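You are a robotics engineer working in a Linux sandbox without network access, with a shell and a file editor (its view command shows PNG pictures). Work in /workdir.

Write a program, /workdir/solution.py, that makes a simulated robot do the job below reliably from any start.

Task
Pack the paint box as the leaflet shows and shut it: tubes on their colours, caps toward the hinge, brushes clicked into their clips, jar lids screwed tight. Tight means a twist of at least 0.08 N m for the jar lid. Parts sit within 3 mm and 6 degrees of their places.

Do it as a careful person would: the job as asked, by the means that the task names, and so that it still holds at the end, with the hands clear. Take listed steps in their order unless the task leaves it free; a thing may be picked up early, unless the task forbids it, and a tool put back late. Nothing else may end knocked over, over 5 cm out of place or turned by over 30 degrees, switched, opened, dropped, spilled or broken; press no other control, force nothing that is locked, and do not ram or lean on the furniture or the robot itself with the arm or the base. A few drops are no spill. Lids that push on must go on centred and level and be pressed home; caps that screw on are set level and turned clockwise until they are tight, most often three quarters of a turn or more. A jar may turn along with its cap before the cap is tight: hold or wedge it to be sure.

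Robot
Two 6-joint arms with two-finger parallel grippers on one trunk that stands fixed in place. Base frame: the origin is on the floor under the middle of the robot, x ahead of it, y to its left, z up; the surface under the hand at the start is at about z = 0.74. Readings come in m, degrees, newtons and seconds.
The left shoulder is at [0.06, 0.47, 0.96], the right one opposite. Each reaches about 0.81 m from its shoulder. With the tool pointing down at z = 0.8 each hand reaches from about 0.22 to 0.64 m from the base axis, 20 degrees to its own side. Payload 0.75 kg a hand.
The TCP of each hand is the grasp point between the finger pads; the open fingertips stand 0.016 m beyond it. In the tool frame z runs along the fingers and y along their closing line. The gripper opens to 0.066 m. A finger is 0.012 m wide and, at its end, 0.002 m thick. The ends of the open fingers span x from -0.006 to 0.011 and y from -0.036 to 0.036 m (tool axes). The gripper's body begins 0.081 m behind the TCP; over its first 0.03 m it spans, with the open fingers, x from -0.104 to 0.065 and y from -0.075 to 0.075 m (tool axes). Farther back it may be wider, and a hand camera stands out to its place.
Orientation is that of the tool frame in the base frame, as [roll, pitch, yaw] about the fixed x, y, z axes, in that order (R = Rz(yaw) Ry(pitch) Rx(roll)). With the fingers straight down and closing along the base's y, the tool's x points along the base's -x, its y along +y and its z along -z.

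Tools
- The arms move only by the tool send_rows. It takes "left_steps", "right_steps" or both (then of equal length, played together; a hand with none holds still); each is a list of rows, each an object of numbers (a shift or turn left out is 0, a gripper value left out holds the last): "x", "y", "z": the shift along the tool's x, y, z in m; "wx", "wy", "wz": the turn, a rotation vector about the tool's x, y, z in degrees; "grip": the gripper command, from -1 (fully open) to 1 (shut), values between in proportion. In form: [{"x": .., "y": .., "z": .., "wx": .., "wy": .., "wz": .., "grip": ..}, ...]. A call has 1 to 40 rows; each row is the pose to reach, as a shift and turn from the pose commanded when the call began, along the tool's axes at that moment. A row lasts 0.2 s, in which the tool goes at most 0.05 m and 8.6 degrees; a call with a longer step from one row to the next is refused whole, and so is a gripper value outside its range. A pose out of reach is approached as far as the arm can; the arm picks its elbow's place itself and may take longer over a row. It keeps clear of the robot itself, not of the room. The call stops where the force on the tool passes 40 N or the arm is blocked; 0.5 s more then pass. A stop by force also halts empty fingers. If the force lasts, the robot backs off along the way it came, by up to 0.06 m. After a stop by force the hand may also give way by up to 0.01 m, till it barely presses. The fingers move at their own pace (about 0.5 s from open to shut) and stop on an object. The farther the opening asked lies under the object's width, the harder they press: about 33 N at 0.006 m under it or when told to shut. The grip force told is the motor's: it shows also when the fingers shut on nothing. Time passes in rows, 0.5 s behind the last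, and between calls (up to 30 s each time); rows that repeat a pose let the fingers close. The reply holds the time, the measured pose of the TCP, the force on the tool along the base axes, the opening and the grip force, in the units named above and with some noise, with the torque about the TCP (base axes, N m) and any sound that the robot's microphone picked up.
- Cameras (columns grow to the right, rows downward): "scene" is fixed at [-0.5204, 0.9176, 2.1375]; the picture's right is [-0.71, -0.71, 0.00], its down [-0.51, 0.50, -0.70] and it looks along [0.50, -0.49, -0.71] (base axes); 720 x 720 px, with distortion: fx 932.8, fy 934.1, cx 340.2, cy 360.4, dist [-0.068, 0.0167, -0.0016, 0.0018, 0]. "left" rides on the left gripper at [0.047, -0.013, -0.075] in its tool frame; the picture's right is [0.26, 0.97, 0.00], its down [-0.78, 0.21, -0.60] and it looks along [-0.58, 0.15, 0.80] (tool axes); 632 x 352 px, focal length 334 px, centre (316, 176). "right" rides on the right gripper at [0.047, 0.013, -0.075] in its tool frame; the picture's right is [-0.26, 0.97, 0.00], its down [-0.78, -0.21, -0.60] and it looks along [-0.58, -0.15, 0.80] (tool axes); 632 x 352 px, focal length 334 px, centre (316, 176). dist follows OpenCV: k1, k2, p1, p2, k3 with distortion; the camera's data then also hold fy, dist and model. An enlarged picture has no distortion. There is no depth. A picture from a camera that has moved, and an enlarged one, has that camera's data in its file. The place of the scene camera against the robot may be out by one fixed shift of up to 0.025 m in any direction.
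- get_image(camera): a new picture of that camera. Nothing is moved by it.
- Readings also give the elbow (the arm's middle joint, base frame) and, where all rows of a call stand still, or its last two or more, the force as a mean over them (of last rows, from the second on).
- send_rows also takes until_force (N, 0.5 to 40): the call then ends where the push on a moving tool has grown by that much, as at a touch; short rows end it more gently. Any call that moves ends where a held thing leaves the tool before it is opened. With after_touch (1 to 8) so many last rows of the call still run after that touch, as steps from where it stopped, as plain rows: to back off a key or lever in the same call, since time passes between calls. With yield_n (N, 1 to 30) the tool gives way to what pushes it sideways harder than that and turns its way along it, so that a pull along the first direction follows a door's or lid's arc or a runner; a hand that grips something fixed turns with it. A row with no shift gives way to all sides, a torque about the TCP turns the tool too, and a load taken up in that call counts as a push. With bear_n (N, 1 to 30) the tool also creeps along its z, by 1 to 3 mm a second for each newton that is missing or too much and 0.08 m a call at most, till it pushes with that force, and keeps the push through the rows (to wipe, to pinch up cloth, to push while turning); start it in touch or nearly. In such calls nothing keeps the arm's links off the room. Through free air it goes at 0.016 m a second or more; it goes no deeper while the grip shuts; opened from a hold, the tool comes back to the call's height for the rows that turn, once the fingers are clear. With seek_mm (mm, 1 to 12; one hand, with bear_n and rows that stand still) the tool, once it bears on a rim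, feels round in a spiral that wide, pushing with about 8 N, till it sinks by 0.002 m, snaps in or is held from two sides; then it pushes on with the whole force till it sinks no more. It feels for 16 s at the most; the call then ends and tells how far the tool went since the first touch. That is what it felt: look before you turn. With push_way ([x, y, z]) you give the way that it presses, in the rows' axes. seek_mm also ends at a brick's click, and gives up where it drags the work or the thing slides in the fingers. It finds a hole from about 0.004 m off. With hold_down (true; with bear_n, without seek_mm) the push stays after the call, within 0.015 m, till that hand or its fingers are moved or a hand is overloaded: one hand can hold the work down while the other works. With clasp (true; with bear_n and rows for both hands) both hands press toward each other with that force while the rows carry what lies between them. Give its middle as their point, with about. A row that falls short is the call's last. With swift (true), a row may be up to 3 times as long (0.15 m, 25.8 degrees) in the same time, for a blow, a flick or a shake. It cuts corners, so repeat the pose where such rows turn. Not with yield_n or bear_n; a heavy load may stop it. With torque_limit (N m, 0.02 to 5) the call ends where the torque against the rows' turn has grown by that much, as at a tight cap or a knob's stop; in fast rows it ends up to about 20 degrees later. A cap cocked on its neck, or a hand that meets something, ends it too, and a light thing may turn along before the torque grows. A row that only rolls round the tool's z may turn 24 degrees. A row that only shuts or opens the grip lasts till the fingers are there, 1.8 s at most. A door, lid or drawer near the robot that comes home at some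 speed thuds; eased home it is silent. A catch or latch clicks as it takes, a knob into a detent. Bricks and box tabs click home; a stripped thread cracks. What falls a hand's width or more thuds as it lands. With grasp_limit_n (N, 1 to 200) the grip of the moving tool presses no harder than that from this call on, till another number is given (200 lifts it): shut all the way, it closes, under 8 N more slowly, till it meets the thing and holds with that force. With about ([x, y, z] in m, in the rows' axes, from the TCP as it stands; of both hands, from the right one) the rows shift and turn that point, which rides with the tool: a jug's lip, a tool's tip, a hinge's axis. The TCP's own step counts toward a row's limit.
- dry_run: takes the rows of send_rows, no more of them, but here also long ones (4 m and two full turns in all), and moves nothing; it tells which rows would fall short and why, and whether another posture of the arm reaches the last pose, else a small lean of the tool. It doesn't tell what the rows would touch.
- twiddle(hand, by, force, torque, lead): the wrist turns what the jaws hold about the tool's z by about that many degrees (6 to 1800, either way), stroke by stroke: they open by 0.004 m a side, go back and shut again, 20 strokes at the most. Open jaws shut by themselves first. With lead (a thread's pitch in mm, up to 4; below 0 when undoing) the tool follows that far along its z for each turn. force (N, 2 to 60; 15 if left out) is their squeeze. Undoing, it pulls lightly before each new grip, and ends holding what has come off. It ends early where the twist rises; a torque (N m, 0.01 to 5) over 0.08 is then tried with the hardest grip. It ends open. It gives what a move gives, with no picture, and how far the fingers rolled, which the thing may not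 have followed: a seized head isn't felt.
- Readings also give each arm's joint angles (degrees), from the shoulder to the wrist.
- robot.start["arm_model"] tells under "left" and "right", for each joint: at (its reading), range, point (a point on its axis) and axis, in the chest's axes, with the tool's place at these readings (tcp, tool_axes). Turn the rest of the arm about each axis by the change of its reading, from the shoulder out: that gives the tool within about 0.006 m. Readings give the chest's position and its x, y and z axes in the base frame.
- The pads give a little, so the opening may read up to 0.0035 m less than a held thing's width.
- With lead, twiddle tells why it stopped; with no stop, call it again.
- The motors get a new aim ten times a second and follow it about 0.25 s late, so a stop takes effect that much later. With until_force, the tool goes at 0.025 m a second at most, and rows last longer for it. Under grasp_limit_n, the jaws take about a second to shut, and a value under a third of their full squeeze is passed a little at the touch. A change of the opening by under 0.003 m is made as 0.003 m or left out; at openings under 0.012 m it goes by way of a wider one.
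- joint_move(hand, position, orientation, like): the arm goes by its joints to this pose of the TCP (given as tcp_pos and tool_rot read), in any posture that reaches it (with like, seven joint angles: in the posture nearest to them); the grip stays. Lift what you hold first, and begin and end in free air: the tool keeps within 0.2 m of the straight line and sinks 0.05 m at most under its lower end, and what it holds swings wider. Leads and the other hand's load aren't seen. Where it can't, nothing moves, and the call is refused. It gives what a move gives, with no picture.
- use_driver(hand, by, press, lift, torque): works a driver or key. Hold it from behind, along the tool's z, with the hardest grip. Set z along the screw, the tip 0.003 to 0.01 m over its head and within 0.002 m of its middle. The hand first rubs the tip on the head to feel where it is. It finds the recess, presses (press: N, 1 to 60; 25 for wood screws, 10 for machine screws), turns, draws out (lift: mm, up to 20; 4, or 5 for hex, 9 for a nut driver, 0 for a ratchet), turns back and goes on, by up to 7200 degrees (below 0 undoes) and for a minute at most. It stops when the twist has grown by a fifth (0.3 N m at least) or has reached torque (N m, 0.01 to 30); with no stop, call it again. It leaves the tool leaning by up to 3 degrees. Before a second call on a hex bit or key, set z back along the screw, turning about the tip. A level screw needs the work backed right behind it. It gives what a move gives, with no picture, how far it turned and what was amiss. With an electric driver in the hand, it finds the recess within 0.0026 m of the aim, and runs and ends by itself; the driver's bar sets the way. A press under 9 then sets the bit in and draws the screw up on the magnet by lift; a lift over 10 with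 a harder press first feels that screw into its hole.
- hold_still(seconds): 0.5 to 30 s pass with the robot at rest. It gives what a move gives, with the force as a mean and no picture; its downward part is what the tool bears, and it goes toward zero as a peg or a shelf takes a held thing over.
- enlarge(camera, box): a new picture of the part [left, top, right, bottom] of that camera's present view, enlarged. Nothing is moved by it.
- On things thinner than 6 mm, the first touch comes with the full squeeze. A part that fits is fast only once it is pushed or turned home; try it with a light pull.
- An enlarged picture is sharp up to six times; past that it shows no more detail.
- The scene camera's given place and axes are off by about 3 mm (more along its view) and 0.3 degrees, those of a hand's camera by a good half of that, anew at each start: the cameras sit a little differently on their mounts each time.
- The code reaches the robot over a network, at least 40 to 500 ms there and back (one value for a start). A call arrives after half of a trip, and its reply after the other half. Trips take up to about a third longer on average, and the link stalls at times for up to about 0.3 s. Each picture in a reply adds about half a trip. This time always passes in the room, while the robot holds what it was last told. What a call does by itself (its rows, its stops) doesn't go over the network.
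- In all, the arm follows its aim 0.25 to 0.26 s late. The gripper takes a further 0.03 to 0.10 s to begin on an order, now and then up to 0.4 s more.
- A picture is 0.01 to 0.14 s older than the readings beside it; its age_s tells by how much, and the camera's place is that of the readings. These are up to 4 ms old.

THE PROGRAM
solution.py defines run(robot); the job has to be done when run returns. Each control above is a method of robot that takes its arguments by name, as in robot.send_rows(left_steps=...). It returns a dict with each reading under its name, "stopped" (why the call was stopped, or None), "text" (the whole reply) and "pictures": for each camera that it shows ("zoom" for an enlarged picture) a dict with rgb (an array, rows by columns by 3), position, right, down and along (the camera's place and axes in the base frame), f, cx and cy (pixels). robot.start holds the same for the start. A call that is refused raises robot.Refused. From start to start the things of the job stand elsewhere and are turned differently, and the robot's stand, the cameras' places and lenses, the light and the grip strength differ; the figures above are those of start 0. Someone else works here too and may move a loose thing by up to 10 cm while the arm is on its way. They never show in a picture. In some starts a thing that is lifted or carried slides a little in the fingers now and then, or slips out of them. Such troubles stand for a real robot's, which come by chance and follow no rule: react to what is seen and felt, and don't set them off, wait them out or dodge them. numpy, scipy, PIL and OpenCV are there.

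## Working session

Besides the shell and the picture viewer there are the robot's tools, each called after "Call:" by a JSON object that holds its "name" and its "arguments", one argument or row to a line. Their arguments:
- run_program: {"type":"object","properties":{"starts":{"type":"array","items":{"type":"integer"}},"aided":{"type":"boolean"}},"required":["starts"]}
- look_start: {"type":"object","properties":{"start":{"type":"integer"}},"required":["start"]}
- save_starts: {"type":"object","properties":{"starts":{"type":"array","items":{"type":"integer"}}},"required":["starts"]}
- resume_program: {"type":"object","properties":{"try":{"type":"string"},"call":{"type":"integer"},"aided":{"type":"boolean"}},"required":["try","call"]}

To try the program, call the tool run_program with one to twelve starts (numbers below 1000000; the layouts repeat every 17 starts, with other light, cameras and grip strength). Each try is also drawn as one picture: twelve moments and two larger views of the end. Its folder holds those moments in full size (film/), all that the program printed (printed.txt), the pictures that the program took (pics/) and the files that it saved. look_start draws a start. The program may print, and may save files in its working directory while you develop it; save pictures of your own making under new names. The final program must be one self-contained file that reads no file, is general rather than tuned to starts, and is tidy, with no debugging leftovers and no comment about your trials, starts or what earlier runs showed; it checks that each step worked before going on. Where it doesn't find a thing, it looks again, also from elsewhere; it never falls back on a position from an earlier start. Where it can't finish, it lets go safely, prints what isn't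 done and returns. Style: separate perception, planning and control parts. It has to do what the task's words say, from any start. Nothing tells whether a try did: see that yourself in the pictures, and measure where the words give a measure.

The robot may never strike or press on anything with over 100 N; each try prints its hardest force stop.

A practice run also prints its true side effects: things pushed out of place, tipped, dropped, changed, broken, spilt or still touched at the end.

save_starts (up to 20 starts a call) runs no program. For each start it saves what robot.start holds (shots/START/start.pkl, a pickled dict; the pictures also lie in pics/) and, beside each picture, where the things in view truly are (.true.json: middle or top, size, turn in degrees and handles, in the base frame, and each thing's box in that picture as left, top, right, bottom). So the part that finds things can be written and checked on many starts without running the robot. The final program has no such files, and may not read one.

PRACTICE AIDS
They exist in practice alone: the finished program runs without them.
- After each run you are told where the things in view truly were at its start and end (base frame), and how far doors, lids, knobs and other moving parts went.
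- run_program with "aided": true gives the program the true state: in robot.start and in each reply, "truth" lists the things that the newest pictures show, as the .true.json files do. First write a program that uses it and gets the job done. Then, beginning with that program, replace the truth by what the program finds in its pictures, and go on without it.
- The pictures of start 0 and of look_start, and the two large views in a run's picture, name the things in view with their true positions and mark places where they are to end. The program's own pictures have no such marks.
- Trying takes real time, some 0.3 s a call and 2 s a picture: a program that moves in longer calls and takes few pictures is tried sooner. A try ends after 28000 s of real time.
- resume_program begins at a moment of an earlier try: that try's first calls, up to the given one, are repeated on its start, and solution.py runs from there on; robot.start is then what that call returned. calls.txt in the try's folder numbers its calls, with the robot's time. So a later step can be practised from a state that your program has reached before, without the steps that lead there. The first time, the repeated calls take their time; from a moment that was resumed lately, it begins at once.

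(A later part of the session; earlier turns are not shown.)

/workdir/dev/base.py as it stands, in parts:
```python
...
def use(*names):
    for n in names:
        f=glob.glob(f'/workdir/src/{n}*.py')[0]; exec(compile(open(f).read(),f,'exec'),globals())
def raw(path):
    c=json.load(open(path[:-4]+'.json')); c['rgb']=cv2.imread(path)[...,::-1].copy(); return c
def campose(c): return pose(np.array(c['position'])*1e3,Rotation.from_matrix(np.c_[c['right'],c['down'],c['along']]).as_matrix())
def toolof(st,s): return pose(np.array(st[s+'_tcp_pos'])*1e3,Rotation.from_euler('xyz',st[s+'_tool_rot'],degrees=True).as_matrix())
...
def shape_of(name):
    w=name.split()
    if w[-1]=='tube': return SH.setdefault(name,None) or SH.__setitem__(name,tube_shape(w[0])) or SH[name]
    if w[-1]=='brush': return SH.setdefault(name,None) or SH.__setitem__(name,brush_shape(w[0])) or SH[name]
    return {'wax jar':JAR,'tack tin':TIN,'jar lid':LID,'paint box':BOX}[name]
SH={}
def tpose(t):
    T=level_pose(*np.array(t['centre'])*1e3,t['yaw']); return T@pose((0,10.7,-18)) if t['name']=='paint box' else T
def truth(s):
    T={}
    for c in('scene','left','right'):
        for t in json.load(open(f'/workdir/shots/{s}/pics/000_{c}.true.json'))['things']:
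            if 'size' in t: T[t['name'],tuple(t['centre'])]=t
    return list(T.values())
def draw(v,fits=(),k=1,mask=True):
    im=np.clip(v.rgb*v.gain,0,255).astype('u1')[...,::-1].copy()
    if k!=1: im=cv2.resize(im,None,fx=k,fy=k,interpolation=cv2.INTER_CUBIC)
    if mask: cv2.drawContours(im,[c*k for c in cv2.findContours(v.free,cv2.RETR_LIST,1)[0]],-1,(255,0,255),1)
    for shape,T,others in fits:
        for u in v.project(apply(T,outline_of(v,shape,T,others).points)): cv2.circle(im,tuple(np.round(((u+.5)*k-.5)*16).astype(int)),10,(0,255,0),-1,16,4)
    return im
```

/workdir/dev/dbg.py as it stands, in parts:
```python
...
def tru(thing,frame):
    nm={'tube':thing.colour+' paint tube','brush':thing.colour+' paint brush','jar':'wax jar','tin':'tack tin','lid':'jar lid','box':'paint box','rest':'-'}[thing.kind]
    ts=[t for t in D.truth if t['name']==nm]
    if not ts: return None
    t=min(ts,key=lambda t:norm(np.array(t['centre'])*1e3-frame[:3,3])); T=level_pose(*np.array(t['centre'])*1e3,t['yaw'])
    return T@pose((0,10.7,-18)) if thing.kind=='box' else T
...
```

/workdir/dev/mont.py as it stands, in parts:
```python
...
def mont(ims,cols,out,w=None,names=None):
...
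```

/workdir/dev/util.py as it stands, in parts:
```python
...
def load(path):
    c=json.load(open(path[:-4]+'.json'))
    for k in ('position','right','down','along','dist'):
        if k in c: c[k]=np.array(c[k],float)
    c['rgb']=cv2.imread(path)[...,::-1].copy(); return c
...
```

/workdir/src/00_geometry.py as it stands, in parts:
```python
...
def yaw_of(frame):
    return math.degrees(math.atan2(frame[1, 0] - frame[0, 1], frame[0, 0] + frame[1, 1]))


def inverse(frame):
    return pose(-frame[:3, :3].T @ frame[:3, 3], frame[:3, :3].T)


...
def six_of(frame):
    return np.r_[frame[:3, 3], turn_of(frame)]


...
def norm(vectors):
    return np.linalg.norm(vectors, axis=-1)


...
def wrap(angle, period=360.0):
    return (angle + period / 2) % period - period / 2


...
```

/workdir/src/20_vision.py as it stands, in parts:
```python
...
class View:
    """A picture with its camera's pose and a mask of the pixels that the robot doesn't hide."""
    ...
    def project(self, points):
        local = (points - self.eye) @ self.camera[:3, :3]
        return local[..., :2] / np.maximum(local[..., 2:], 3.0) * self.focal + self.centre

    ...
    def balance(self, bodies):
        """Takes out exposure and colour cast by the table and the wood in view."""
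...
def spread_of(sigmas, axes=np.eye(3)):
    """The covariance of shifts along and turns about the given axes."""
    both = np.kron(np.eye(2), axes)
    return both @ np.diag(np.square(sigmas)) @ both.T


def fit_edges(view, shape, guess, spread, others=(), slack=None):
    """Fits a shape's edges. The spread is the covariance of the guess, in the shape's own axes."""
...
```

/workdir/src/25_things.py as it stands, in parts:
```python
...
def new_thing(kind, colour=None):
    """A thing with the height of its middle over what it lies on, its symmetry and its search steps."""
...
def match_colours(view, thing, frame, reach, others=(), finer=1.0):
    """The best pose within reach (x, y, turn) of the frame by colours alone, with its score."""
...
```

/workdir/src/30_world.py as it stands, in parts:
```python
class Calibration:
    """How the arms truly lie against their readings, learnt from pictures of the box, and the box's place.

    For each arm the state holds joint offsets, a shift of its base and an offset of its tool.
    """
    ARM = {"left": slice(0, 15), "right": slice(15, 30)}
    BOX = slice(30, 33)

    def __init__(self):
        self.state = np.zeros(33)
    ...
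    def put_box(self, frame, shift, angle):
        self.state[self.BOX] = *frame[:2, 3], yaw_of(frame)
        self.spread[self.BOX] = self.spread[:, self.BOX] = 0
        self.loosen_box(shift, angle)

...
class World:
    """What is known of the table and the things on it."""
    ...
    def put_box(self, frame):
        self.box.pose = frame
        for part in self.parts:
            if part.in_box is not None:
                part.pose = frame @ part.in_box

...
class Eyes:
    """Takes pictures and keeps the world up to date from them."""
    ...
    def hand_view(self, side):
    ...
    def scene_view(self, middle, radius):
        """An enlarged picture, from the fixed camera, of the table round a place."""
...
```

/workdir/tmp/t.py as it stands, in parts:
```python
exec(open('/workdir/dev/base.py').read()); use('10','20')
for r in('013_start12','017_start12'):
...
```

```bash
cd /workdir && ls runs/020_start12 runs/020_start12/pics | head -70; cat runs/020_start12/printed.txt | cut -c1-170 | head -120; cat dev/mont.py
```

```text
runs/020_start12:
calls.txt
film
film.png
pics
printed.txt
snaps.pkl
solution.py

runs/020_start12/pics:
000_left.json
000_left.png
000_right.json
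000_right.png
000_scene.json
000_scene.png
008_zoom.json
008_zoom.png
009_left.json
009_left.png
012_left.json
012_left.png
016_left.json
016_left.png
019_left.json
019_left.png
022_left.json
022_left.png
023_right.json
023_right.png
028_right.json
028_right.png
032_right.json
032_right.png
036_right.json
036_right.png
040_right.json
040_right.png
043_right.json
043_right.png
046_right.json
046_right.png
049_right.json
049_right.png
052_left.json
052_left.png
058_left.json
058_left.png
062_left.json
062_left.png
065_right.json
065_right.png
067_right.json
067_right.png
070_right.json
070_right.png
073_left.json
073_left.png
075_left.json
075_left.png
080_right.json
080_right.png
081_scene.json
081_scene.png
     [6] boxfit 0.96 520 [-1.3  1.8  0.9 -0.4 -0.1  0.2] [  5.2 -16.6   0.9   0.2]
     [9] boxfit 0.98 747 [ 1.5 -0.9  1.8  1.9  1.3 -2.2] [ 7.6  1.9  1.8 -2. ]
     [12] boxfit 0.98 710 [ 2.1  0.9 -0.1  0.4  0.   0.2] [ 1.5 -2.7 -0.1 -0.2]
     [14] boxfit 0.97 691 [-0.6 -0.8 -1.  -0.  -0.1 -0. ] [-2.  -2.7 -1.  -0.3]
     [16] boxfit 0.98 760 [-0.3 -0.2 -0.2 -0.2  0.2  0.1] [-2.7 -1.6 -0.2 -0.2]
     [20] boxfit 0.97 707 [-4.3  2.4 -2.3  0.3 -0.2  1.9] [-4.5  2.1 -2.3  1.6]
     [23] boxfit 0.97 733 [-2.4  0.9  1.2  0.1  0.5  0.3] [1.4 2.8 1.2 0.6]
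     [26] boxfit 0.98 890 [-0.3 -0.1 -0.6  0.   0.1  0. ] [ 0.5  0.8 -0.6  0.3]
     [29] boxfit 0.99 753 [-0.1  0.6  0.6  0.1  0.  -0.1] [1.  0.4 0.6 0.2]
ready 29 6.19850552
     [31] boxfit 0.00 0 [0. 0. 0. 0. 0. 0.] [-0.1 -0.1  0.   0.2]
     [31] NO rest sup 0.30 n 149 col 0.49 sh 1.00 [ 635.8 -134.5  740.1] 
     [31] NO rest sup 0.27 n 142 col 0.51 sh 1.00 [ 642.1 -268.4  740.1] 
     [31] NO rest sup 0.23 n 146 col 0.47 sh 1.00 [ 645.1 -226.7  740.2] 
     [31] ok white tube sup 0.61 n 84 col 0.66 sh 1.00 [ 661.8 -425.   749.1] [ 186.8 -701.     0.1 -177.2]
     [31] NO yellow tube sup 0.30 n 43 col 0.53 sh 0.44 [ 312.3 -298.9  749.3] [-105.7 -678.9    0.3  129.1]
     [31] NO yellow tube sup 0.14 n 63 col 0.35 sh 0.99 [719.  -72.3 749.3] [ 301.  -452.3    0.3   32.2]
     [31] NO orange tube sup 0.33 n 43 col 0.54 sh 0.44 [ 312.2 -299.1  749.3] [-357.8 -504.1    0.3   24.5]
     [31] NO orange tube sup 0.17 n 66 col 0.34 sh 0.98 [719.4 -70.1 749.3] [  49.4 -275.1    0.3  -73.3]
     [31] NO orange tube sup 0.44 n 75 col 0.36 sh 0.75 [ 525.5 -244.3  749.4] [-144.5 -449.3    0.4 -101.6]
     [31] NO red tube sup 0.33 n 43 col 0.51 sh 0.44 [ 312.1 -299.1  749.3] [  39.1 -644.1    0.3   83.3]
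     [31] NO red tube sup 0.23 n 77 col 0.41 sh 1.00 [622.7 -76.1 749.2] [ 349.7 -421.1    0.2  -93.1]
     [31] NO red tube sup 0.33 n 96 col 0.34 sh 1.00 [ 598.8 -267.6  749.5] [ 325.8 -612.6    0.5   15.9]
     [31] NO blue tube sup 0.23 n 64 col 0.44 sh 0.80 [ 592.9 -104.7  749.1] [ 222.9 -646.7    0.1   -0.3]
     [31] NO blue tube sup 0.29 n 80 col 0.41 sh 0.89 [ 753.4 -431.4  749.4] [ 383.4 -973.4    0.4   81.7]
     [31] NO blue tube sup 0.24 n 80 col 0.37 sh 0.66 [ 385.1 -384.4  749.3] [  15.1 -926.4    0.3   58.2]
     [31] NO green tube sup 0.39 n 93 col 0.48 sh 1.00 [ 765.6 -417.2  748.7] [ 495.6 -906.2   -0.3  -62.9]
     [31] NO green tube sup 0.36 n 72 col 0.35 sh 1.00 [665.6 -31.2 749. ] [ 395.6 -520.2    0.  -100.5]
     [31] NO green tube sup 0.29 n 85 col 0.33 sh 0.78 [ 398.2 -388.   749.3] [ 128.2 -877.     0.3  -10.8]
     [31] NO red brush sup 0.26 n 35 col 0.48 sh 0.57 [664.2  -8.3 755.5] [ 267.2  190.7   -0.5 -101.7]
     [31] NO red brush sup 0.21 n 63 col 0.39 sh 0.75 [ 550.7 -274.8  755.4] [153.7 -75.8  -0.6 -21. ]
     [31] NO blue brush sup 0.26 n 38 col 0.53 sh 0.55 [ 565.1 -126.8  756.2] [179.1   6.2   0.2  34.9]
     [31] NO blue brush sup 0.23 n 69 col 0.42 sh 0.82 [ 552.4 -294.4  756.4] [ 166.4 -161.4    0.4  -28.1]
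     [31] NO blue brush sup 0.34 n 44 col 0.38 sh 0.53 [ 402.2 -404.1  756.6] [  16.2 -271.1    0.6   82.1]
     [31] NO black brush sup 0.26 n 43 col 0.53 sh 0.57 [603.3 -58.  757.5] [211.3 108.    0.5 -15.9]
     [31] NO black brush sup 0.39 n 75 col 0.45 sh 0.82 [ 548.3 -291.7  757.5] [ 156.3 -125.7    0.5   -8.1]
     [31] NO black brush sup 0.27 n 44 col 0.28 sh 0.48 [ 348.8 -297.8  757.6] [ -43.2 -131.8    0.6  -30.8]
     [31] NO tin sup 0.50 n 28 col 0.39 sh 0.57 [ 412.4 -332.7  759.1] [ 0.4  2.3  0.1 -9.4]
     [31] NO tin sup 0.27 n 51 col 0.34 sh 1.00 [ 749.3 -433.4  758.8] [337.3 -98.4  -0.2 -71. ]
     [31] ok jar sup 0.87 n 63 col 0.68 sh 1.00 [ 538.9 -269.3  758.1] [0.9 0.7 0.1 0.9]
     [31] ok jar sup 0.81 n 36 col 0.39 sh 0.59 [ 318.5 -275.7  758. ] [-1.5  2.3  0.  -1.4]
     [31] NO lid sup 0.50 n 16 col 0.40 sh 1.00 [648.2  -1.3 745. ] [407.2 253.7   0.    0. ]
     [31] NO lid sup 0.47 n 15 col 0.44 sh 0.90 [608.2 -51.5 745.1] [367.2 203.5   0.1  -0. ]
     [31] NO lid sup 0.31 n 16 col 0.40 sh 1.00 [647.   -4.2 745.1] [406.  250.8   0.1   0.3]
     [31] NO lid sup 0.50 n 16 col 0.40 sh 1.00 [648.2  -1.3 745. ] [407.2 253.7   0.    0. ]
     [31] NO lid sup 0.47 n 15 col 0.44 sh 0.90 [608.2 -51.5 745.1] [367.2 203.5   0.1  -0. ]
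     [31] NO lid sup 0.31 n 16 col 0.40 sh 1.00 [647.   -4.2 745.1] [406.  250.8   0.1   0.3]
     [33] boxfit 0.00 0 [0. 0. 0. 0. 0. 0.] [-0.1 -0.1  0.   0.2]
     [33] NO blue brush sup 0.08 n 59 col 0.37 sh 0.63 [ 399.4 -630.9  756.5] [  13.4 -497.9    0.5 -179.6]
     [33] NO blue brush sup 0.24 n 54 col 0.42 sh 0.57 [ 196.5 -412.4  756.5] [-189.5 -279.4    0.5 -114.3]
     [33] NO black brush sup 0.15 n 67 col 0.34 sh 0.88 [ 187.  -257.8  757.4] [-205.   -91.8    0.4  157.5]
     [33] ok lid sup 1.00 n 27 col 0.69 sh 1.00 [ 285.6 -331.2  745. ] [0.6 2.8 0.  0.3]
     [33] ok lid sup 1.00 n 26 col 0.64 sh 1.00 [ 242.1 -251.1  745. ] [ 1.1  3.9 -0.  -0.3]
     [35] boxfit 0.90 197 [-0.7  0.3  0.8 -0.2 -0.1 -0. ] [0.2 0.7 0.8 0.2]
     [35] NO rest sup 0.34 n 180 col 0.45 sh 1.00 [ 646.8 -123.   739.4] 
     [35] NO rest sup 0.28 n 88 col 0.43 sh 0.59 [ 705.1 -338.7  740.1] 
     [35] NO rest sup 0.40 n 187 col 0.43 sh 0.99 [691.5 -27.6 739.7] 
     [35] NO yellow tube sup 0.43 n 53 col 0.54 sh 0.47 [775.7 -16.8 749.3] [ 357.7 -396.8    0.3 -136.6]
     [35] NO yellow tube sup 0.12 n 89 col 0.37 sh 0.89 [ 680.1 -336.4  749.4] [ 262.1 -716.4    0.4   82.2]
     [35] NO yellow tube sup 0.18 n 124 col 0.37 sh 1.00 [ 659.5 -150.2  749.5] [ 241.5 -530.2    0.5   44.1]
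     [35] NO orange tube sup 0.38 n 52 col 0.56 sh 0.47 [774.4 -16.  749.4] [ 104.4 -221.     0.4  116.8]
     [35] NO orange tube sup 0.13 n 87 col 0.38 sh 0.94 [ 677.3 -333.5  749.3] [   7.3 -538.5    0.3  -23.2]
     [35] NO orange tube sup 0.18 n 123 col 0.40 sh 1.00 [ 656.  -150.6  749.2] [ -14.  -355.6    0.2  -77.3]
     [35] NO red tube sup 0.53 n 106 col 0.43 sh 1.00 [ 756.7 -195.7  749.3] [ 483.7 -540.7    0.3  -96.5]
     [35] NO red tube sup 0.29 n 93 col 0.47 sh 0.85 [725.6 -29.7 749.3] [ 452.6 -374.7    0.3 -157. ]
     [35] NO red tube sup 0.34 n 126 col 0.39 sh 1.00 [645.6 -93.2 749.4] [ 372.6 -438.2    0.4  -15.2]
     [35] NO purple tube sup 0.47 n 53 col 0.54 sh 0.50 [766.5 -49.  749.4] [ 450.5 -333.     0.4  162.1]
     [35] NO purple tube sup 0.41 n 96 col 0.46 sh 1.00 [ 783.7 -229.4  749.6] [ 467.7 -513.4    0.6  -55.6]
     [35] NO purple tube sup 0.31 n 108 col 0.34 sh 0.90 [ 390.3 -166.8  749.5] [  74.3 -450.8    0.5   26.5]
     [35] NO blue tube sup 0.20 n 82 col 0.46 sh 0.80 [694.9  25.  749.5] [ 324.9 -517.     0.5  -87.3]
     [35] NO blue tube sup 0.35 n 96 col 0.34 sh 0.87 [ 383.8 -133.7  749.2] [  13.8 -675.7    0.2  -21.9]
     [35] NO blue tube sup 0.42 n 76 col 0.28 sh 0.69 [ 421.4 -162.   749.5] [  51.4 -704.     0.5   90.2]
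     [35] NO green tube sup 0.40 n 101 col 0.47 sh 0.88 [726.1 -58.3 749.3] [ 456.1 -547.3    0.3  106.5]
     [35] NO green tube sup 0.38 n 120 col 0.43 sh 1.00 [652.7 -41.2 749.5] [ 382.7 -530.2    0.5  -90.3]
     [35] NO green tube sup 0.41 n 102 col 0.34 sh 0.90 [ 390.2 -167.   749.2] [ 120.2 -656.     0.2  -59.8]
     [35] NO red brush sup 0.26 n 61 col 0.61 sh 0.55 [753.8 -28.4 755.5] [ 356.8  170.6   -0.5 -173.4]
     [35] NO red brush sup 0.41 n 86 col 0.45 sh 1.00 [ 761.  -237.7  755.6] [364.  -38.7  -0.4 -98.8]
     [35] NO red brush sup 0.12 n 88 col 0.38 sh 0.90 [619.5 -68.4 755.5] [222.5 130.6  -0.5 -66.8]
     [35] NO blue brush sup 0.33 n 51 col 0.62 sh 0.45 [763.3 -50.8 756.7] [377.3  82.2   0.7 177.5]
     [35] ok blue brush sup 0.95 n 57 col 0.55 sh 0.65 [ 386.2 -132.7  756.1] [ 0.2  0.3  0.1 -0.3]
     [35] NO black brush sup 0.37 n 78 col 0.47 sh 0.77 [723.8 -85.8 757.4] [ 331.8   80.2    0.4 -138.8]
     [35] NO black brush sup 0.37 n 52 col 0.44 sh 0.65 [ 434.9 -114.4  757.4] [ 42.9  51.6   0.4 105.2]
     [35] NO black brush sup 0.38 n 73 col 0.39 sh 0.87 [ 366.7 -124.2  757.5] [-25.3  41.8   0.5  82.4]
     [35] NO tin sup 0.33 n 60 col 0.30 sh 1.00 [676.4  13.5 758.9] [264.4 348.5  -0.1 -76.2]
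     [35] NO tin sup 0.26 n 72 col 0.35 sh 1.00 [649.8  -7.9 759. ] [237.8 327.1   0.   83.6]
     [35] ok jar sup 0.91 n 67 col 0.74 sh 0.84 [ 536.8 -272.   757.7] [-1.2 -2.  -0.3 -1.1]
     [37] boxfit 0.90 20 [ 0.8  0.3  0.7 -0.  -0.1 -0. ] [ 0.7 -0.6  0.7  0.3]
     [37] ok yellow tube sup 0.97 n 115 col 0.74 sh 1.00 [416.2 379.6 749.2] [-1.8 -0.4  0.2  0.4]
     [37] ok orange tube sup 0.85 n 72 col 0.53 sh 0.73 [272.  345.7 749.2] [-398.   140.7    0.2  -58.8]
     [37] ok purple tube sup 0.86 n 95 col 0.75 sh 1.00 [314.2 284.3 749.2] [-1.8  0.3  0.2 -0.2]
     [37] ok blue tube sup 0.90 n 126 col 0.65 sh 1.00 [369.4 542.3 749.4] [-0.6  0.3  0.4 -0.5]
     [37] ok green tube sup 0.77 n 73 col 0.70 sh 0.80 [268.  490.  749.2] [-2.   1.   0.2 -1.1]
     [37] NO black brush sup 0.17 n 30 col 0.30 sh 0.53 [204.8 255.3 757.5] [-187.2  421.3    0.5  -32.4]
     [41] boxfit 0.96 159 [-1.  -0.9 -1.1  0.2 -0.   0.1] [-0.6  1.1 -1.1  0.4]
     [41] NO rest sup 0.04 n 85 col 0.41 sh 0.82 [770.  -19.7 739.9] 
     [41] NO rest sup 0.18 n 99 col 0.40 sh 0.88 [693.5 -50.8 740. ] 
     [41] NO rest sup 0.30 n 234 col 0.38 sh 0.99 [475.  275.  740.5] 
     [41] ok yellow tube sup 0.86 n 129 col 0.69 sh 1.00 [416.6 379.2 749.1] [-1.4 -0.8  0.1  0.7]
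     [41] ok red tube sup 0.87 n 116 col 0.47 sh 1.00 [669.2 204.9 749.6] [ 396.2 -140.1    0.6   58.9]
     [41] NO red brush sup 0.07 n 41 col 0.38 sh 0.60 [623.9 -92.7 755.4] [226.9 106.3  -0.6  58.1]
     [41] NO black brush sup 0.29 n 68 col 0.34 sh 0.86 [666.6   6.3 757.4] [274.6 172.3   0.4 -10.3]
     [41] NO black brush sup 0.32 n 57 col 0.31 sh 0.95 [688.2 -78.6 757.4] [ 296.2   87.4    0.4 -177.8]
     [41] NO black brush sup 0.37 n 41 col 0.32 sh 0.86 [670.8 -81.8 757.4] [ 278.8   84.2    0.4 -178.3]
     [41] NO tin sup 0.26 n 53 col 0.38 sh 0.99 [622.7 -11.1 759.1] [210.7 323.9   0.1  52.1]
     [44] boxfit 0.00 0 [0. 0. 0. 0. 0. 0.] [-0.6  0.1  0.   0.5]
     [44] NO black brush sup 0.00 n 36 col 0.33 sh 0.58 [528.8 161.4 757.5] [ 136.8  327.4    0.5 -172.4]
     [46] boxfit 0.96 91 [-0.6 -0.1  0.2 -0.   0.1  0.1] [-0.7  0.7  0.2  0.6]
     [46] NO rest sup 0.55 n 91 col 0.46 sh 0.41 [ 391.3 -165.5  737.9] 
     [46] NO rest sup 0.21 n 75 col 0.34 sh 0.57 [604.  -75.8 739.8] 
     [46] NO rest sup 0.23 n 112 col 0.35 sh 0.60 [ 449.9 -373.1  740. ] 
     [46] ok red brush sup 1.00 n 92 col 0.87 sh 0.96 [ 396.2 -199.2  755.5] [-0.8 -0.2 -0.5  0. ]
     [46] ok black brush sup 0.97 n 74 col 0.67 sh 0.61 [ 390.5 -166.1  757.1] [-1.5 -0.1  0.1 -0.1]
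     [46] NO tin sup 0.33 n 39 col 0.43 sh 1.00 [ 423.1 -330.6  759. ] [11.1  4.4  0.  88.6]
     [46] NO tin sup 0.16 n 44 col 0.33 sh 0.98 [582.6 -70.  759. ] [170.6 265.    0.   50.2]
     [46] ok jar sup 1.00 n 55 col 0.79 sh 1.00 [ 318.4 -278.6  757.4] [-1.6 -0.6 -0.6 -0.1]
     [46] ok lid sup 1.00 n 34 col 0.81 sh 1.00 [ 283.8 -334.3  745.2] [-1.2 -0.3  0.2  0.3]
     [46] ok lid sup 1.00 n 35 col 0.78 sh 1.00 [ 240.4 -255.4  745.4] [-0.6 -0.4  0.4 -0.3]
     [48] boxfit 0.00 0 [0. 0. 0. 0. 0. 0.] [-0.5  0.1  0.   0.5]
     [48] NO rest sup 0.24 n 170 col 0.45 sh 0.82 [ 665.5 -415.9  740.1] 
     [48] NO rest sup 0.32 n 85 col 0.37 sh 0.69 [ 397.3 -301.3  739.8] 
import sys,cv2,numpy as np
def mont(ims,cols,out,w=None,names=None):
    ims=[cv2.imread(i) if isinstance(i,str) else i for i in ims]
    if w: ims=[cv2.resize(i,(w,int(i.shape[0]*w/i.shape[1])),interpolation=cv2.INTER_AREA) for i in ims]
    H=max(i.shape[0] for i in ims);W=max(i.shape[1] for i in ims)
    rows=-(-len(ims)//cols); m=np.zeros((rows*H,cols*W,3),np.uint8)
    for k,i in enumerate(ims):
        y,x=k//cols*H,k%cols*W; m[y:y+i.shape[0],x:x+i.shape[1]]=i
        if names: cv2.putText(m,names[k],(x+3,y+14),0,0.45,(0,255,255),1)
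    cv2.imwrite(out,m)
if __name__=='__main__':
    cols=int(sys.argv[1]); w=int(sys.argv[2])
    mont(sys.argv[3:],cols,'/workdir/tmp/a.png',w,[a.split('/')[-1][:-4] for a in sys.argv[3:]])
```

View /workdir/start0/pics/000_scene.png

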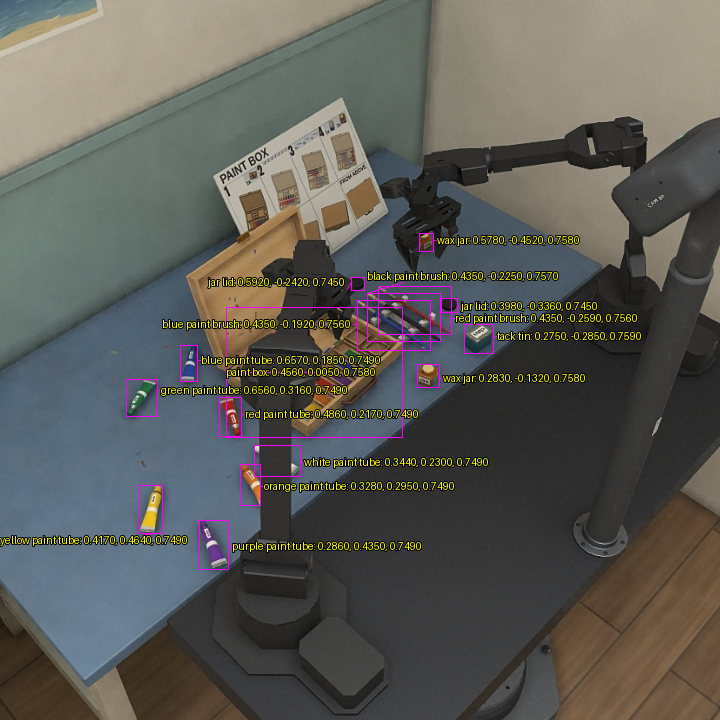

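```bash
cd /workdir && P=runs/020_start12/pics; python3 dev/mont.py 2 632 $P/043_right.png $P/049_right.png $P/052_left.png $P/058_left.png $P/067_right.png $P/065_right.png; cat runs/020_start12/calls.txt | head -12
```

```text
1 0.9 s joint_move
2 7.9 s send_rows
3 8.7 s joint_move
4 17.3 s send_rows
5 18.2 s send_rows
6 18.3 s enlarge
7 20.6 s get_image
8 28.2 s send_rows
9 28.2 s get_image
10 37.3 s send_rows
11 38.1 s send_rows
12 38.2 s get_image
```

View /workdir/tmp/a.png

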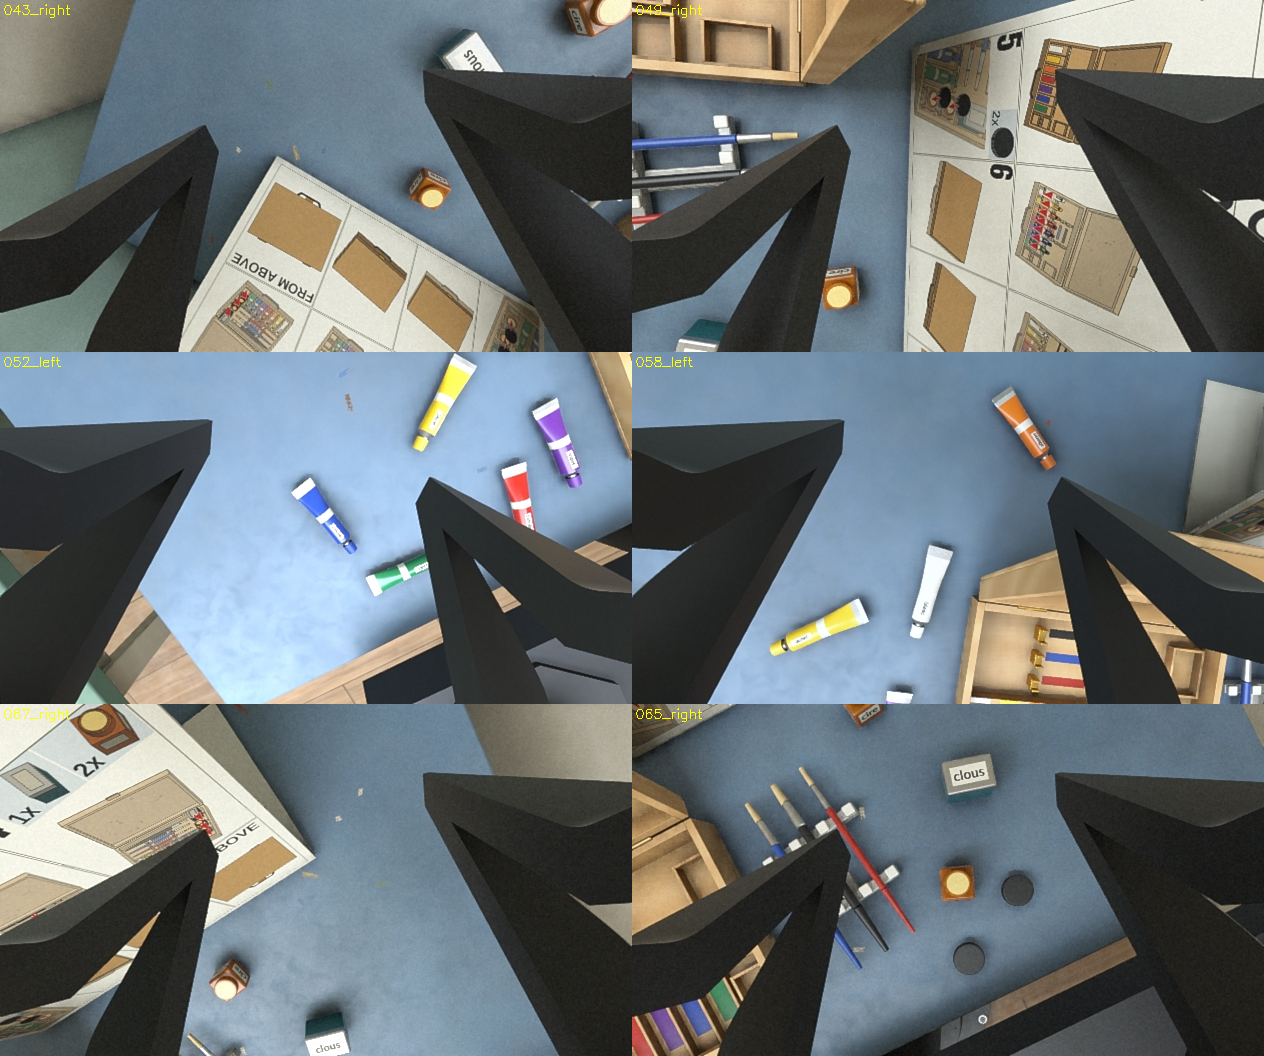

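```bash
cd /workdir && cat > dev/replay.py <<'E'
exec(open('/workdir/dev/base.py').read())
use('10','20','25','30','40','50')
class FakeLink(Link):
    def __init__(s): pass
    def picture(s,c): return s.pic
    def enlarged(s,c,b): return s.pic
class Run:
    def __init__(s,name):
        s.dir=glob.glob(f'/workdir/runs/{name}')[0]; s.snaps=pickle.load(open(s.dir+'/snaps.pkl','rb'))
        files=sorted(f for f in glob.glob(s.dir+'/pics/*.png') if not os.path.basename(f).startswith('000'))
        files.sort(key=lambda f:int(os.path.basename(f).split('_')[0]))
        pos=[json.load(open(f[:-4]+'.json'))['position'] for f in files]; k=0
        for sn in s.snaps:
            j=k
            while j<len(files) and norm(np.array(pos[j])-sn['pos'])>2e-4: j+=1
            sn['file']=files[j] if j<len(files) else None
            if j<len(files): k=j+1
    def index(s,n): return [i for i,x in enumerate(s.snaps) if x['n']==n][0]
    def state(s,i,final_cal=False,blank=False):
        sn=s.snaps[i]; link=FakeLink(); link.readings=sn['readings']; link.pic=raw(sn['file']); w=World()
        link.start={'pictures':{'scene':raw(s.dir+'/pics/000_scene.png')}}
        c=w.calibration; c.state,c.spread,c.mount=copy.deepcopy((s.snaps[-1] if final_cal else sn)['cal'])
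        for t,(p,d,ib,pk,seat) in zip([w.box,w.rest]+w.parts,sn['things']):
            if not blank or t is w.box: t.pose,t.doubt,t.in_box,t.packed,t.seat=p,d,ib,pk,seat
        if final_cal: w.put_box(c.box)
        w.cover=sn['cover']; w.clear=np.unpackbits(sn['clear'])[:w.clear.size].reshape(w.clear.shape)>0
        return sn,w,Eyes(link,w)
    def view(s,i,**k):
        sn,w,e=s.state(i,**k)
        return sn,w,e,(e.hand_view(sn['cam']) if sn['cam']!='scene' else e.scene_view((470,0),430))
def tname(t): return {'tube':t.colour+' paint tube','brush':t.colour+' paint brush','jar':'wax jar','tin':'tack tin','lid':'jar lid','box':'paint box','rest':'-'}[t.kind]
def tru(truth,t,frame=None):
    ts=[tpose(x) for x in truth if x['name']==tname(t)]
    if not ts: return None
    return ts[0] if frame is None else min(ts,key=lambda T:norm(T[:3,3]-frame[:3,3]))
def terr(truth,t,frame):
    T=None if frame is None else tru(truth,t,frame)
    return None if T is None else np.r_[frame[:3,3]-T[:3,3],wrap(yaw_of(frame)-yaw_of(T),t.period)]
def crop(v,im,k,T,r):
    u=(v.project(T[:3,3])+.5)*k; r=int(r*v.focal/norm(T[:3,3]-v.eye)*k); x,y=int(u[0]),int(u[1])
    im=cv2.copyMakeBorder(im,2000,2000,2000,2000,0); return im[2000+y-r:2000+y+r,2000+x-r:2000+x+r]
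E
cat > dev/t1.py <<'E'
exec(open('/workdir/dev/replay.py').read())
r=Run('020_start12')
print([(s['n'],os.path.basename(s['file'] or '')) for s in r.snaps])
for t in r.snaps[-1]['truth']: print({k:v for k,v in t.items() if k not in('box',)})
E
python3 dev/t1.py | cut -c1-260; ls runs/009_start13/pics runs/013_start12/pics runs/016_start12/pics runs/017_start12/pics | grep png | tr '\n' ' '
```

```text
[(6, '008_zoom.png'), (7, '009_left.png'), (9, '012_left.png'), (12, '016_left.png'), (14, '019_left.png'), (16, '022_left.png'), (17, '023_right.png'), (20, '028_right.png'), (23, '032_right.png'), (26, '036_right.png'), (29, '040_right.png'), (31, '043_right
{'name': 'paint box', 'centre': [0.365, 0.074, 0.758], 'size': [0.296, 0.243, 0.036], 'yaw': -88.0, 'tilt': 0, 'foot_top_z': [0.74, 0.776]}
{'name': 'white paint tube', 'centre': [0.475, 0.276, 0.749], 'size': [0.027, 0.098, 0.019], 'yaw': 85.0, 'tilt': 0, 'foot_top_z': [0.74, 0.759]}
{'name': 'yellow paint tube', 'centre': [0.418, 0.38, 0.749], 'size': [0.027, 0.098, 0.019], 'yaw': 34.0, 'tilt': 0, 'foot_top_z': [0.74, 0.759]}
{'name': 'orange paint tube', 'centre': [0.67, 0.205, 0.749], 'size': [0.027, 0.098, 0.019], 'yaw': 138.0, 'tilt': 0, 'foot_top_z': [0.74, 0.759]}
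{'name': 'red paint tube', 'centre': [0.273, 0.345, 0.749], 'size': [0.027, 0.098, 0.019], 'yaw': 79.0, 'tilt': 0, 'foot_top_z': [0.74, 0.759]}
{'name': 'purple paint tube', 'centre': [0.316, 0.284, 0.749], 'size': [0.027, 0.098, 0.019], 'yaw': 91.0, 'tilt': 0, 'foot_top_z': [0.74, 0.759]}
{'name': 'blue paint tube', 'centre': [0.37, 0.542, 0.749], 'size': [0.027, 0.098, 0.019], 'yaw': 99.0, 'tilt': 0, 'foot_top_z': [0.74, 0.759]}
{'name': 'green paint tube', 'centre': [0.27, 0.489, 0.749], 'size': [0.027, 0.098, 0.019], 'yaw': 177.0, 'tilt': 0, 'foot_top_z': [0.74, 0.759]}
{'name': 'wax jar', 'centre': [0.538, -0.27, 0.758], 'size': [0.034, 0.034, 0.036], 'yaw': -81.0, 'tilt': 0, 'foot_top_z': [0.74, 0.776]}
{'name': 'wax jar', 'centre': [0.32, -0.278, 0.758], 'size': [0.034, 0.034, 0.036], 'yaw': -111.0, 'tilt': 0, 'foot_top_z': [0.74, 0.776]}
{'name': 'tack tin', 'centre': [0.412, -0.335, 0.759], 'size': [0.034, 0.05, 0.038], 'yaw': 166.0, 'tilt': 0, 'foot_top_z': [0.74, 0.778]}
{'name': 'red paint brush', 'centre': [0.397, -0.199, 0.756], 'size': [0.21, 0.007, 0.007], 'yaw': 9.0, 'tilt': 0, 'foot_top_z': [0.752, 0.759]}
{'name': 'blue paint brush', 'centre': [0.386, -0.133, 0.756], 'size': [0.21, 0.009, 0.009], 'yaw': 9.0, 'tilt': 0, 'foot_top_z': [0.752, 0.761]}
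{'name': 'black paint brush', 'centre': [0.392, -0.166, 0.757], 'size': [0.21, 0.011, 0.011], 'yaw': 9.0, 'tilt': 0, 'foot_top_z': [0.752, 0.763]}
{'name': 'jar lid', 'centre': [0.285, -0.334, 0.745], 'size': [0.034, 0.034, 0.01], 'yaw': 3.0, 'tilt': 0, 'foot_top_z': [0.74, 0.75]}
{'name': 'jar lid', 'centre': [0.241, -0.255, 0.745], 'size': [0.034, 0.034, 0.01], 'yaw': 28.0, 'tilt': 0, 'foot_top_z': [0.74, 0.75]}
000_left.png 000_right.png 000_scene.png 007_zoom.png 010_zoom.png 013_zoom.png 015_zoom.png 021_left.png 022_zoom.png 024_left.png 025_zoom.png 028_left.png 029_zoom.png 031_left.png 032_zoom.png 035_right.png 036_zoom.png 039_right.png 040_zoom.png 042_right.png 043_zoom.png 046_right.png 047_zoom.png 049_right.png 050_zoom.png 052_right.png 053_zoom.png 056_right.png 057_zoom.png 060_right.png 061_zoom.png 000_left.png 000_right.png 000_scene.png 003_scene.png 005_scene.png 007_scene.png 008_scene.png 009_scene.png 016_left.png 020_left.png 022_left.png 023_scene.png 027_left.png 031_left.png 035_left.png 040_left.png 041_scene.png 042_scene.png 043_scene.png 050_left.png 054_left.png 056_left.png 057_scene.png 061_left.png 065_left.png 070_left.png 073_left.png 078_left.png 079_scene.png 080_scene.png 081_scene.png 088_left.png 091_left.png 094_left.png 095_scene.png 099_left.png 101_left.png 102_left.png 106_left.png 110_left.png 111_scene.png 112_scene.png 113_scene.png 120_left.png 124_left.png 126_left.png 127_scene.png 131_left.png 135_left.png 139_left.png 143_left.png 147_left.png 000_left.png 000_right.png 000_scene.png 003_scene.png 005_scene.png 007_scene.png 008_scene.png 009_scene.png 016_right.png 020_right.png 022_right.png 023_scene.png 027_right.png 031_right.png 036_right.png 044_right.png 049_right.png 050_scene.png 051_scene.png 052_scene.png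 059_right.png 063_right.png 065_right.png 066_scene.png 070_right.png 074_right.png 079_right.png 087_right.png 092_right.png 093_scene.png 094_scene.png 095_scene.png 102_right.png 106_right.png 108_right.png 109_scene.png 113_right.png 117_right.png 122_right.png 130_right.png 135_right.png 000_left.png 000_right.png 000_scene.png 003_scene.png 005_scene.png 007_scene.png 008_scene.png 009_scene.png 014_right.png 017_right.png 020_right.png 021_scene.png 025_right.png 028_right.png 035_right.png 044_right.png 048_right.png 049_scene.png 050_scene.png 051_scene.png 058_right.png 062_right.png 064_right.png 065_scene.png 069_right.png 072_right.png 082_right.png 090_right.png 095_right.png 097_scene.png 098_scene.png 099_scene.png 106_right.png 110_right.png 112_right.png 113_scene.png 116_right.png 118_right.png 122_right.png 127_right.png 137_right.png 141_right.png 143_scene.png 144_scene.png 145_scene.png 149_right.png 153_right.png 155_right.png 156_scene.png 159_right.png 164_right.png 168_right.png 178_right.png 182_right.png 184_scene.png 185_scene.png 186_scene.png 192_right.png 196_right.png 198_right.png 199_scene.png 202_right.png 206_right.png 208_right.png 211_right.png 214_right.png 217_right.png 219_scene.png 220_scene.png 221_scene.png 227_right.png 230_right.png 232_right.png 233_scene.png 236_right.png 240_right.png 242_right.png 245_right.png 247_right.png 250_right.png 
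```

```bash
cd /workdir && P=runs/009_start13/pics; python3 dev/mont.py 2 700 $P/025_zoom.png $P/040_zoom.png $P/043_zoom.png $P/047_zoom.png $P/050_zoom.png $P/053_zoom.png $P/057_zoom.png $P/061_zoom.png
```

```text
(no output)
```

View /workdir/tmp/a.png

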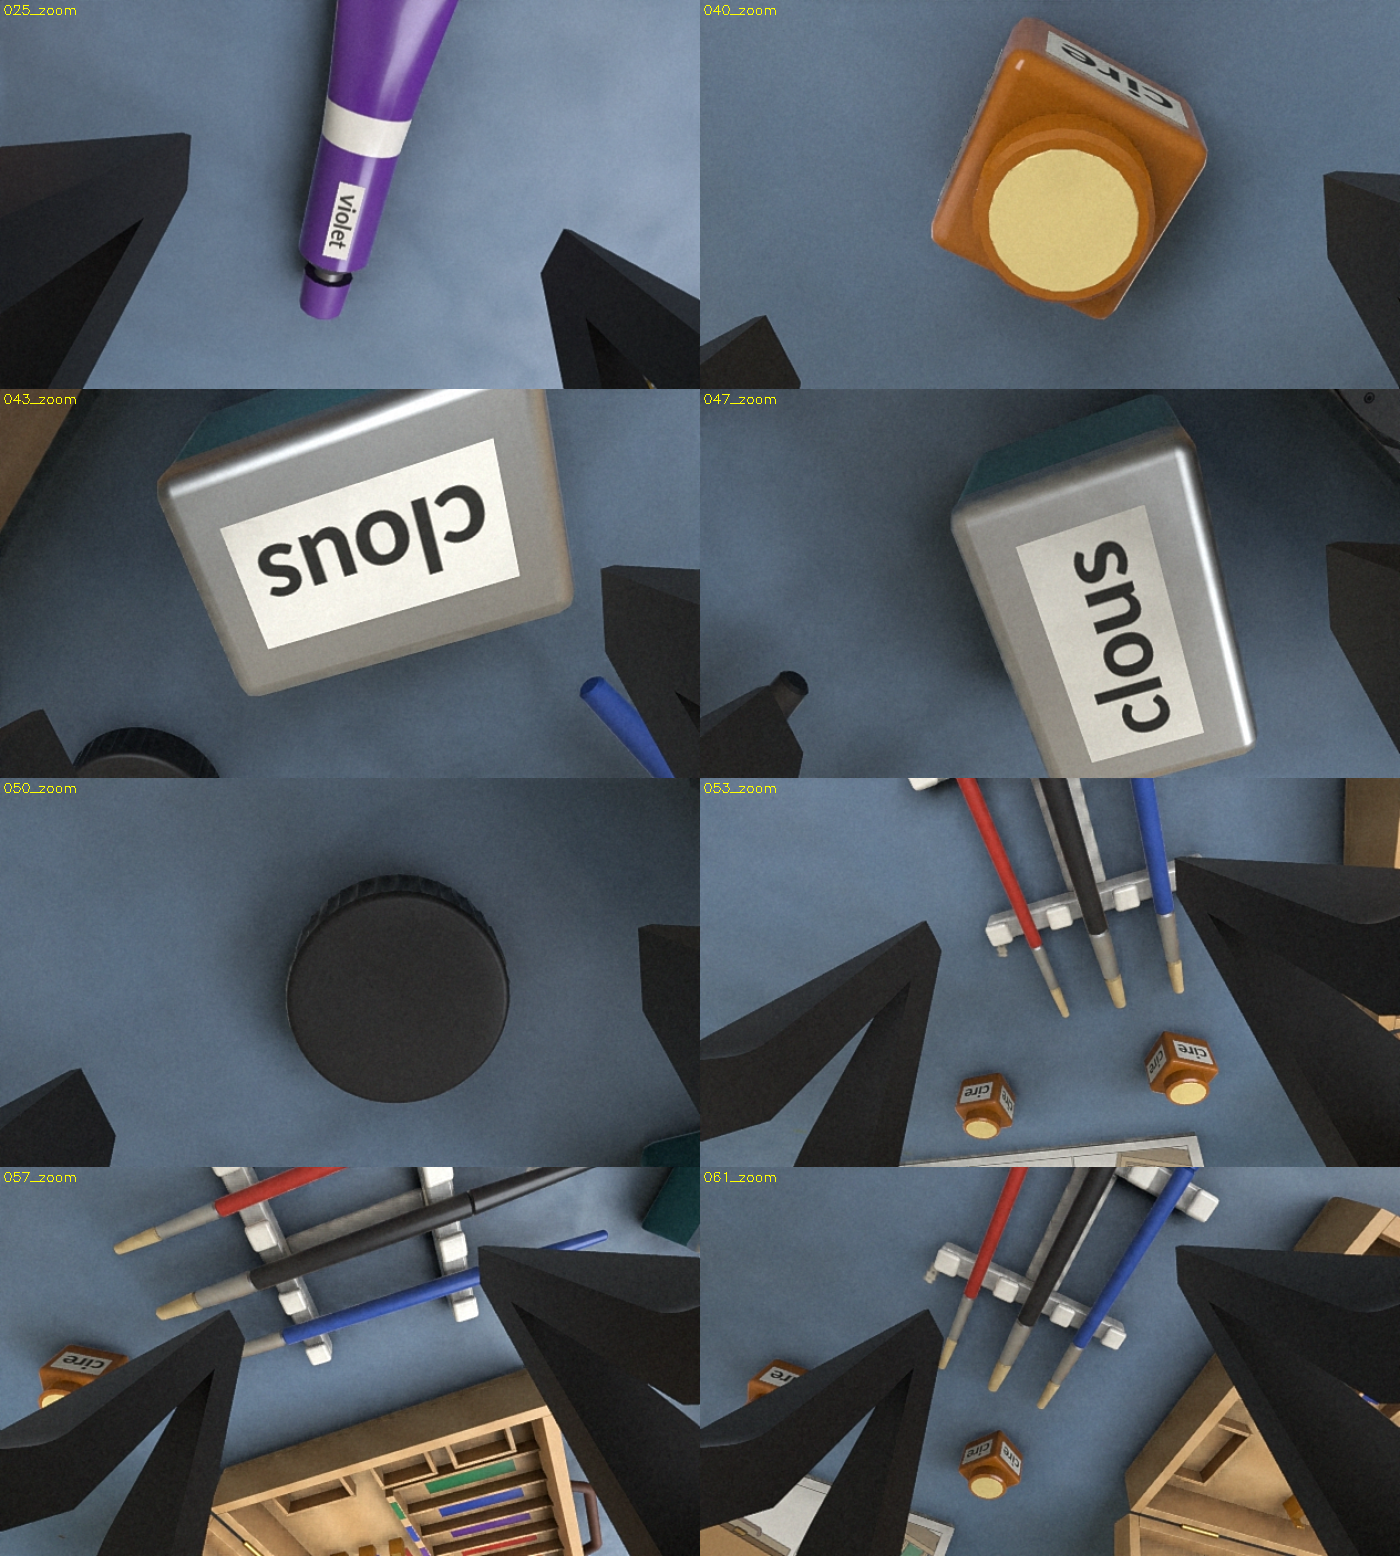

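```bash
cd /workdir && cat > dev/t2.py <<'E'
exec(open('/workdir/dev/replay.py').read())
TR=truth(13); P='/workdir/runs/009_start13/pics/'
def mkview(f):
    c=raw(P+f); v=View(c,campose(c)); dark=(cv2.GaussianBlur(v.rgb,(0,0),2).max(2)<0); v.balance([]); return v
ims=[]
def fitone(f,t,tt,k=1):
    v=mkview(f); T=tpose(tt)
    sc,T=match_colours(v,t,T,(30,30,11)); sc,T=match_colours(v,t,T,1.01*np.array(t.steps),finer=1/3)
    for sl in((4,4,4),(1,1,1),None):
        fit=fit_edges(v,t.shape,T,spread_of((8,8,8,3,3,8)),(),sl); T=fit.pose
    print(f,t,sc,fit.support,fit.count,six_of(inverse(tpose(tt))@T),v.size)
    return v,T
near=lambda f,name:min([x for x in TR if x['name']==name],key=lambda x:norm(mkview(f).project(np.array(x['centre'])*1e3)-mkview(f).size/2))
for f,kind,col in(('025_zoom.png','tube','purple'),('022_zoom.png','tube','white'),('040_zoom.png','jar',None),('036_zoom.png','jar',None),('047_zoom.png','tin',None),('050_zoom.png','lid',None)):
    t=new_thing(kind,col)
    if kind=='tube' and col=='white':
        v=mkview(f); tt=min([x for x in TR if 'tube' in x['name']],key=lambda x:norm(v.project(np.array(x['centre'])*1e3)-v.size/2)); t=new_thing('tube',tt['name'].split()[0])
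    v,T=fitone(f,t,near(f,tname(t))); ims.append(cv2.resize(crop(v,draw(v,[(t.shape,T,[])],2,False),2,T,t.shape.radius*1.05),(460,460),interpolation=cv2.INTER_AREA))
mont(ims,3,'/workdir/tmp/a.png')
E
python3 dev/t2.py
```

```text
025_zoom.png purple tube 0.7499638359574268 0.9554896142433235 337 [-3.41  4.05 -5.1   1.84  1.85 -0.29] [632 352]
022_zoom.png purple tube 0.8021541536583245 0.897119341563786 486 [-0.22  0.78 -1.8  -1.2   3.74 -0.69] [632 352]
040_zoom.png jar 0.8054344198092895 0.7897435897435897 390 [-3.56  1.03  0.88  1.07  1.81  3.85] [632 352]
036_zoom.png jar 0.7538642179756257 0.7961783439490446 471 [-3.96 -0.9   2.03  1.56  0.82  4.29] [632 352]
047_zoom.png tin 0.6274323150951779 0.75 156 [ 9.21 -3.98  1.68 -1.14 -1.07  3.69] [632 352]
050_zoom.png lid 0.8175303445083032 0.9453551912568307 183 [-4.31 -6.67  2.24  0.06  2.74  0.  ] [632 352]
```

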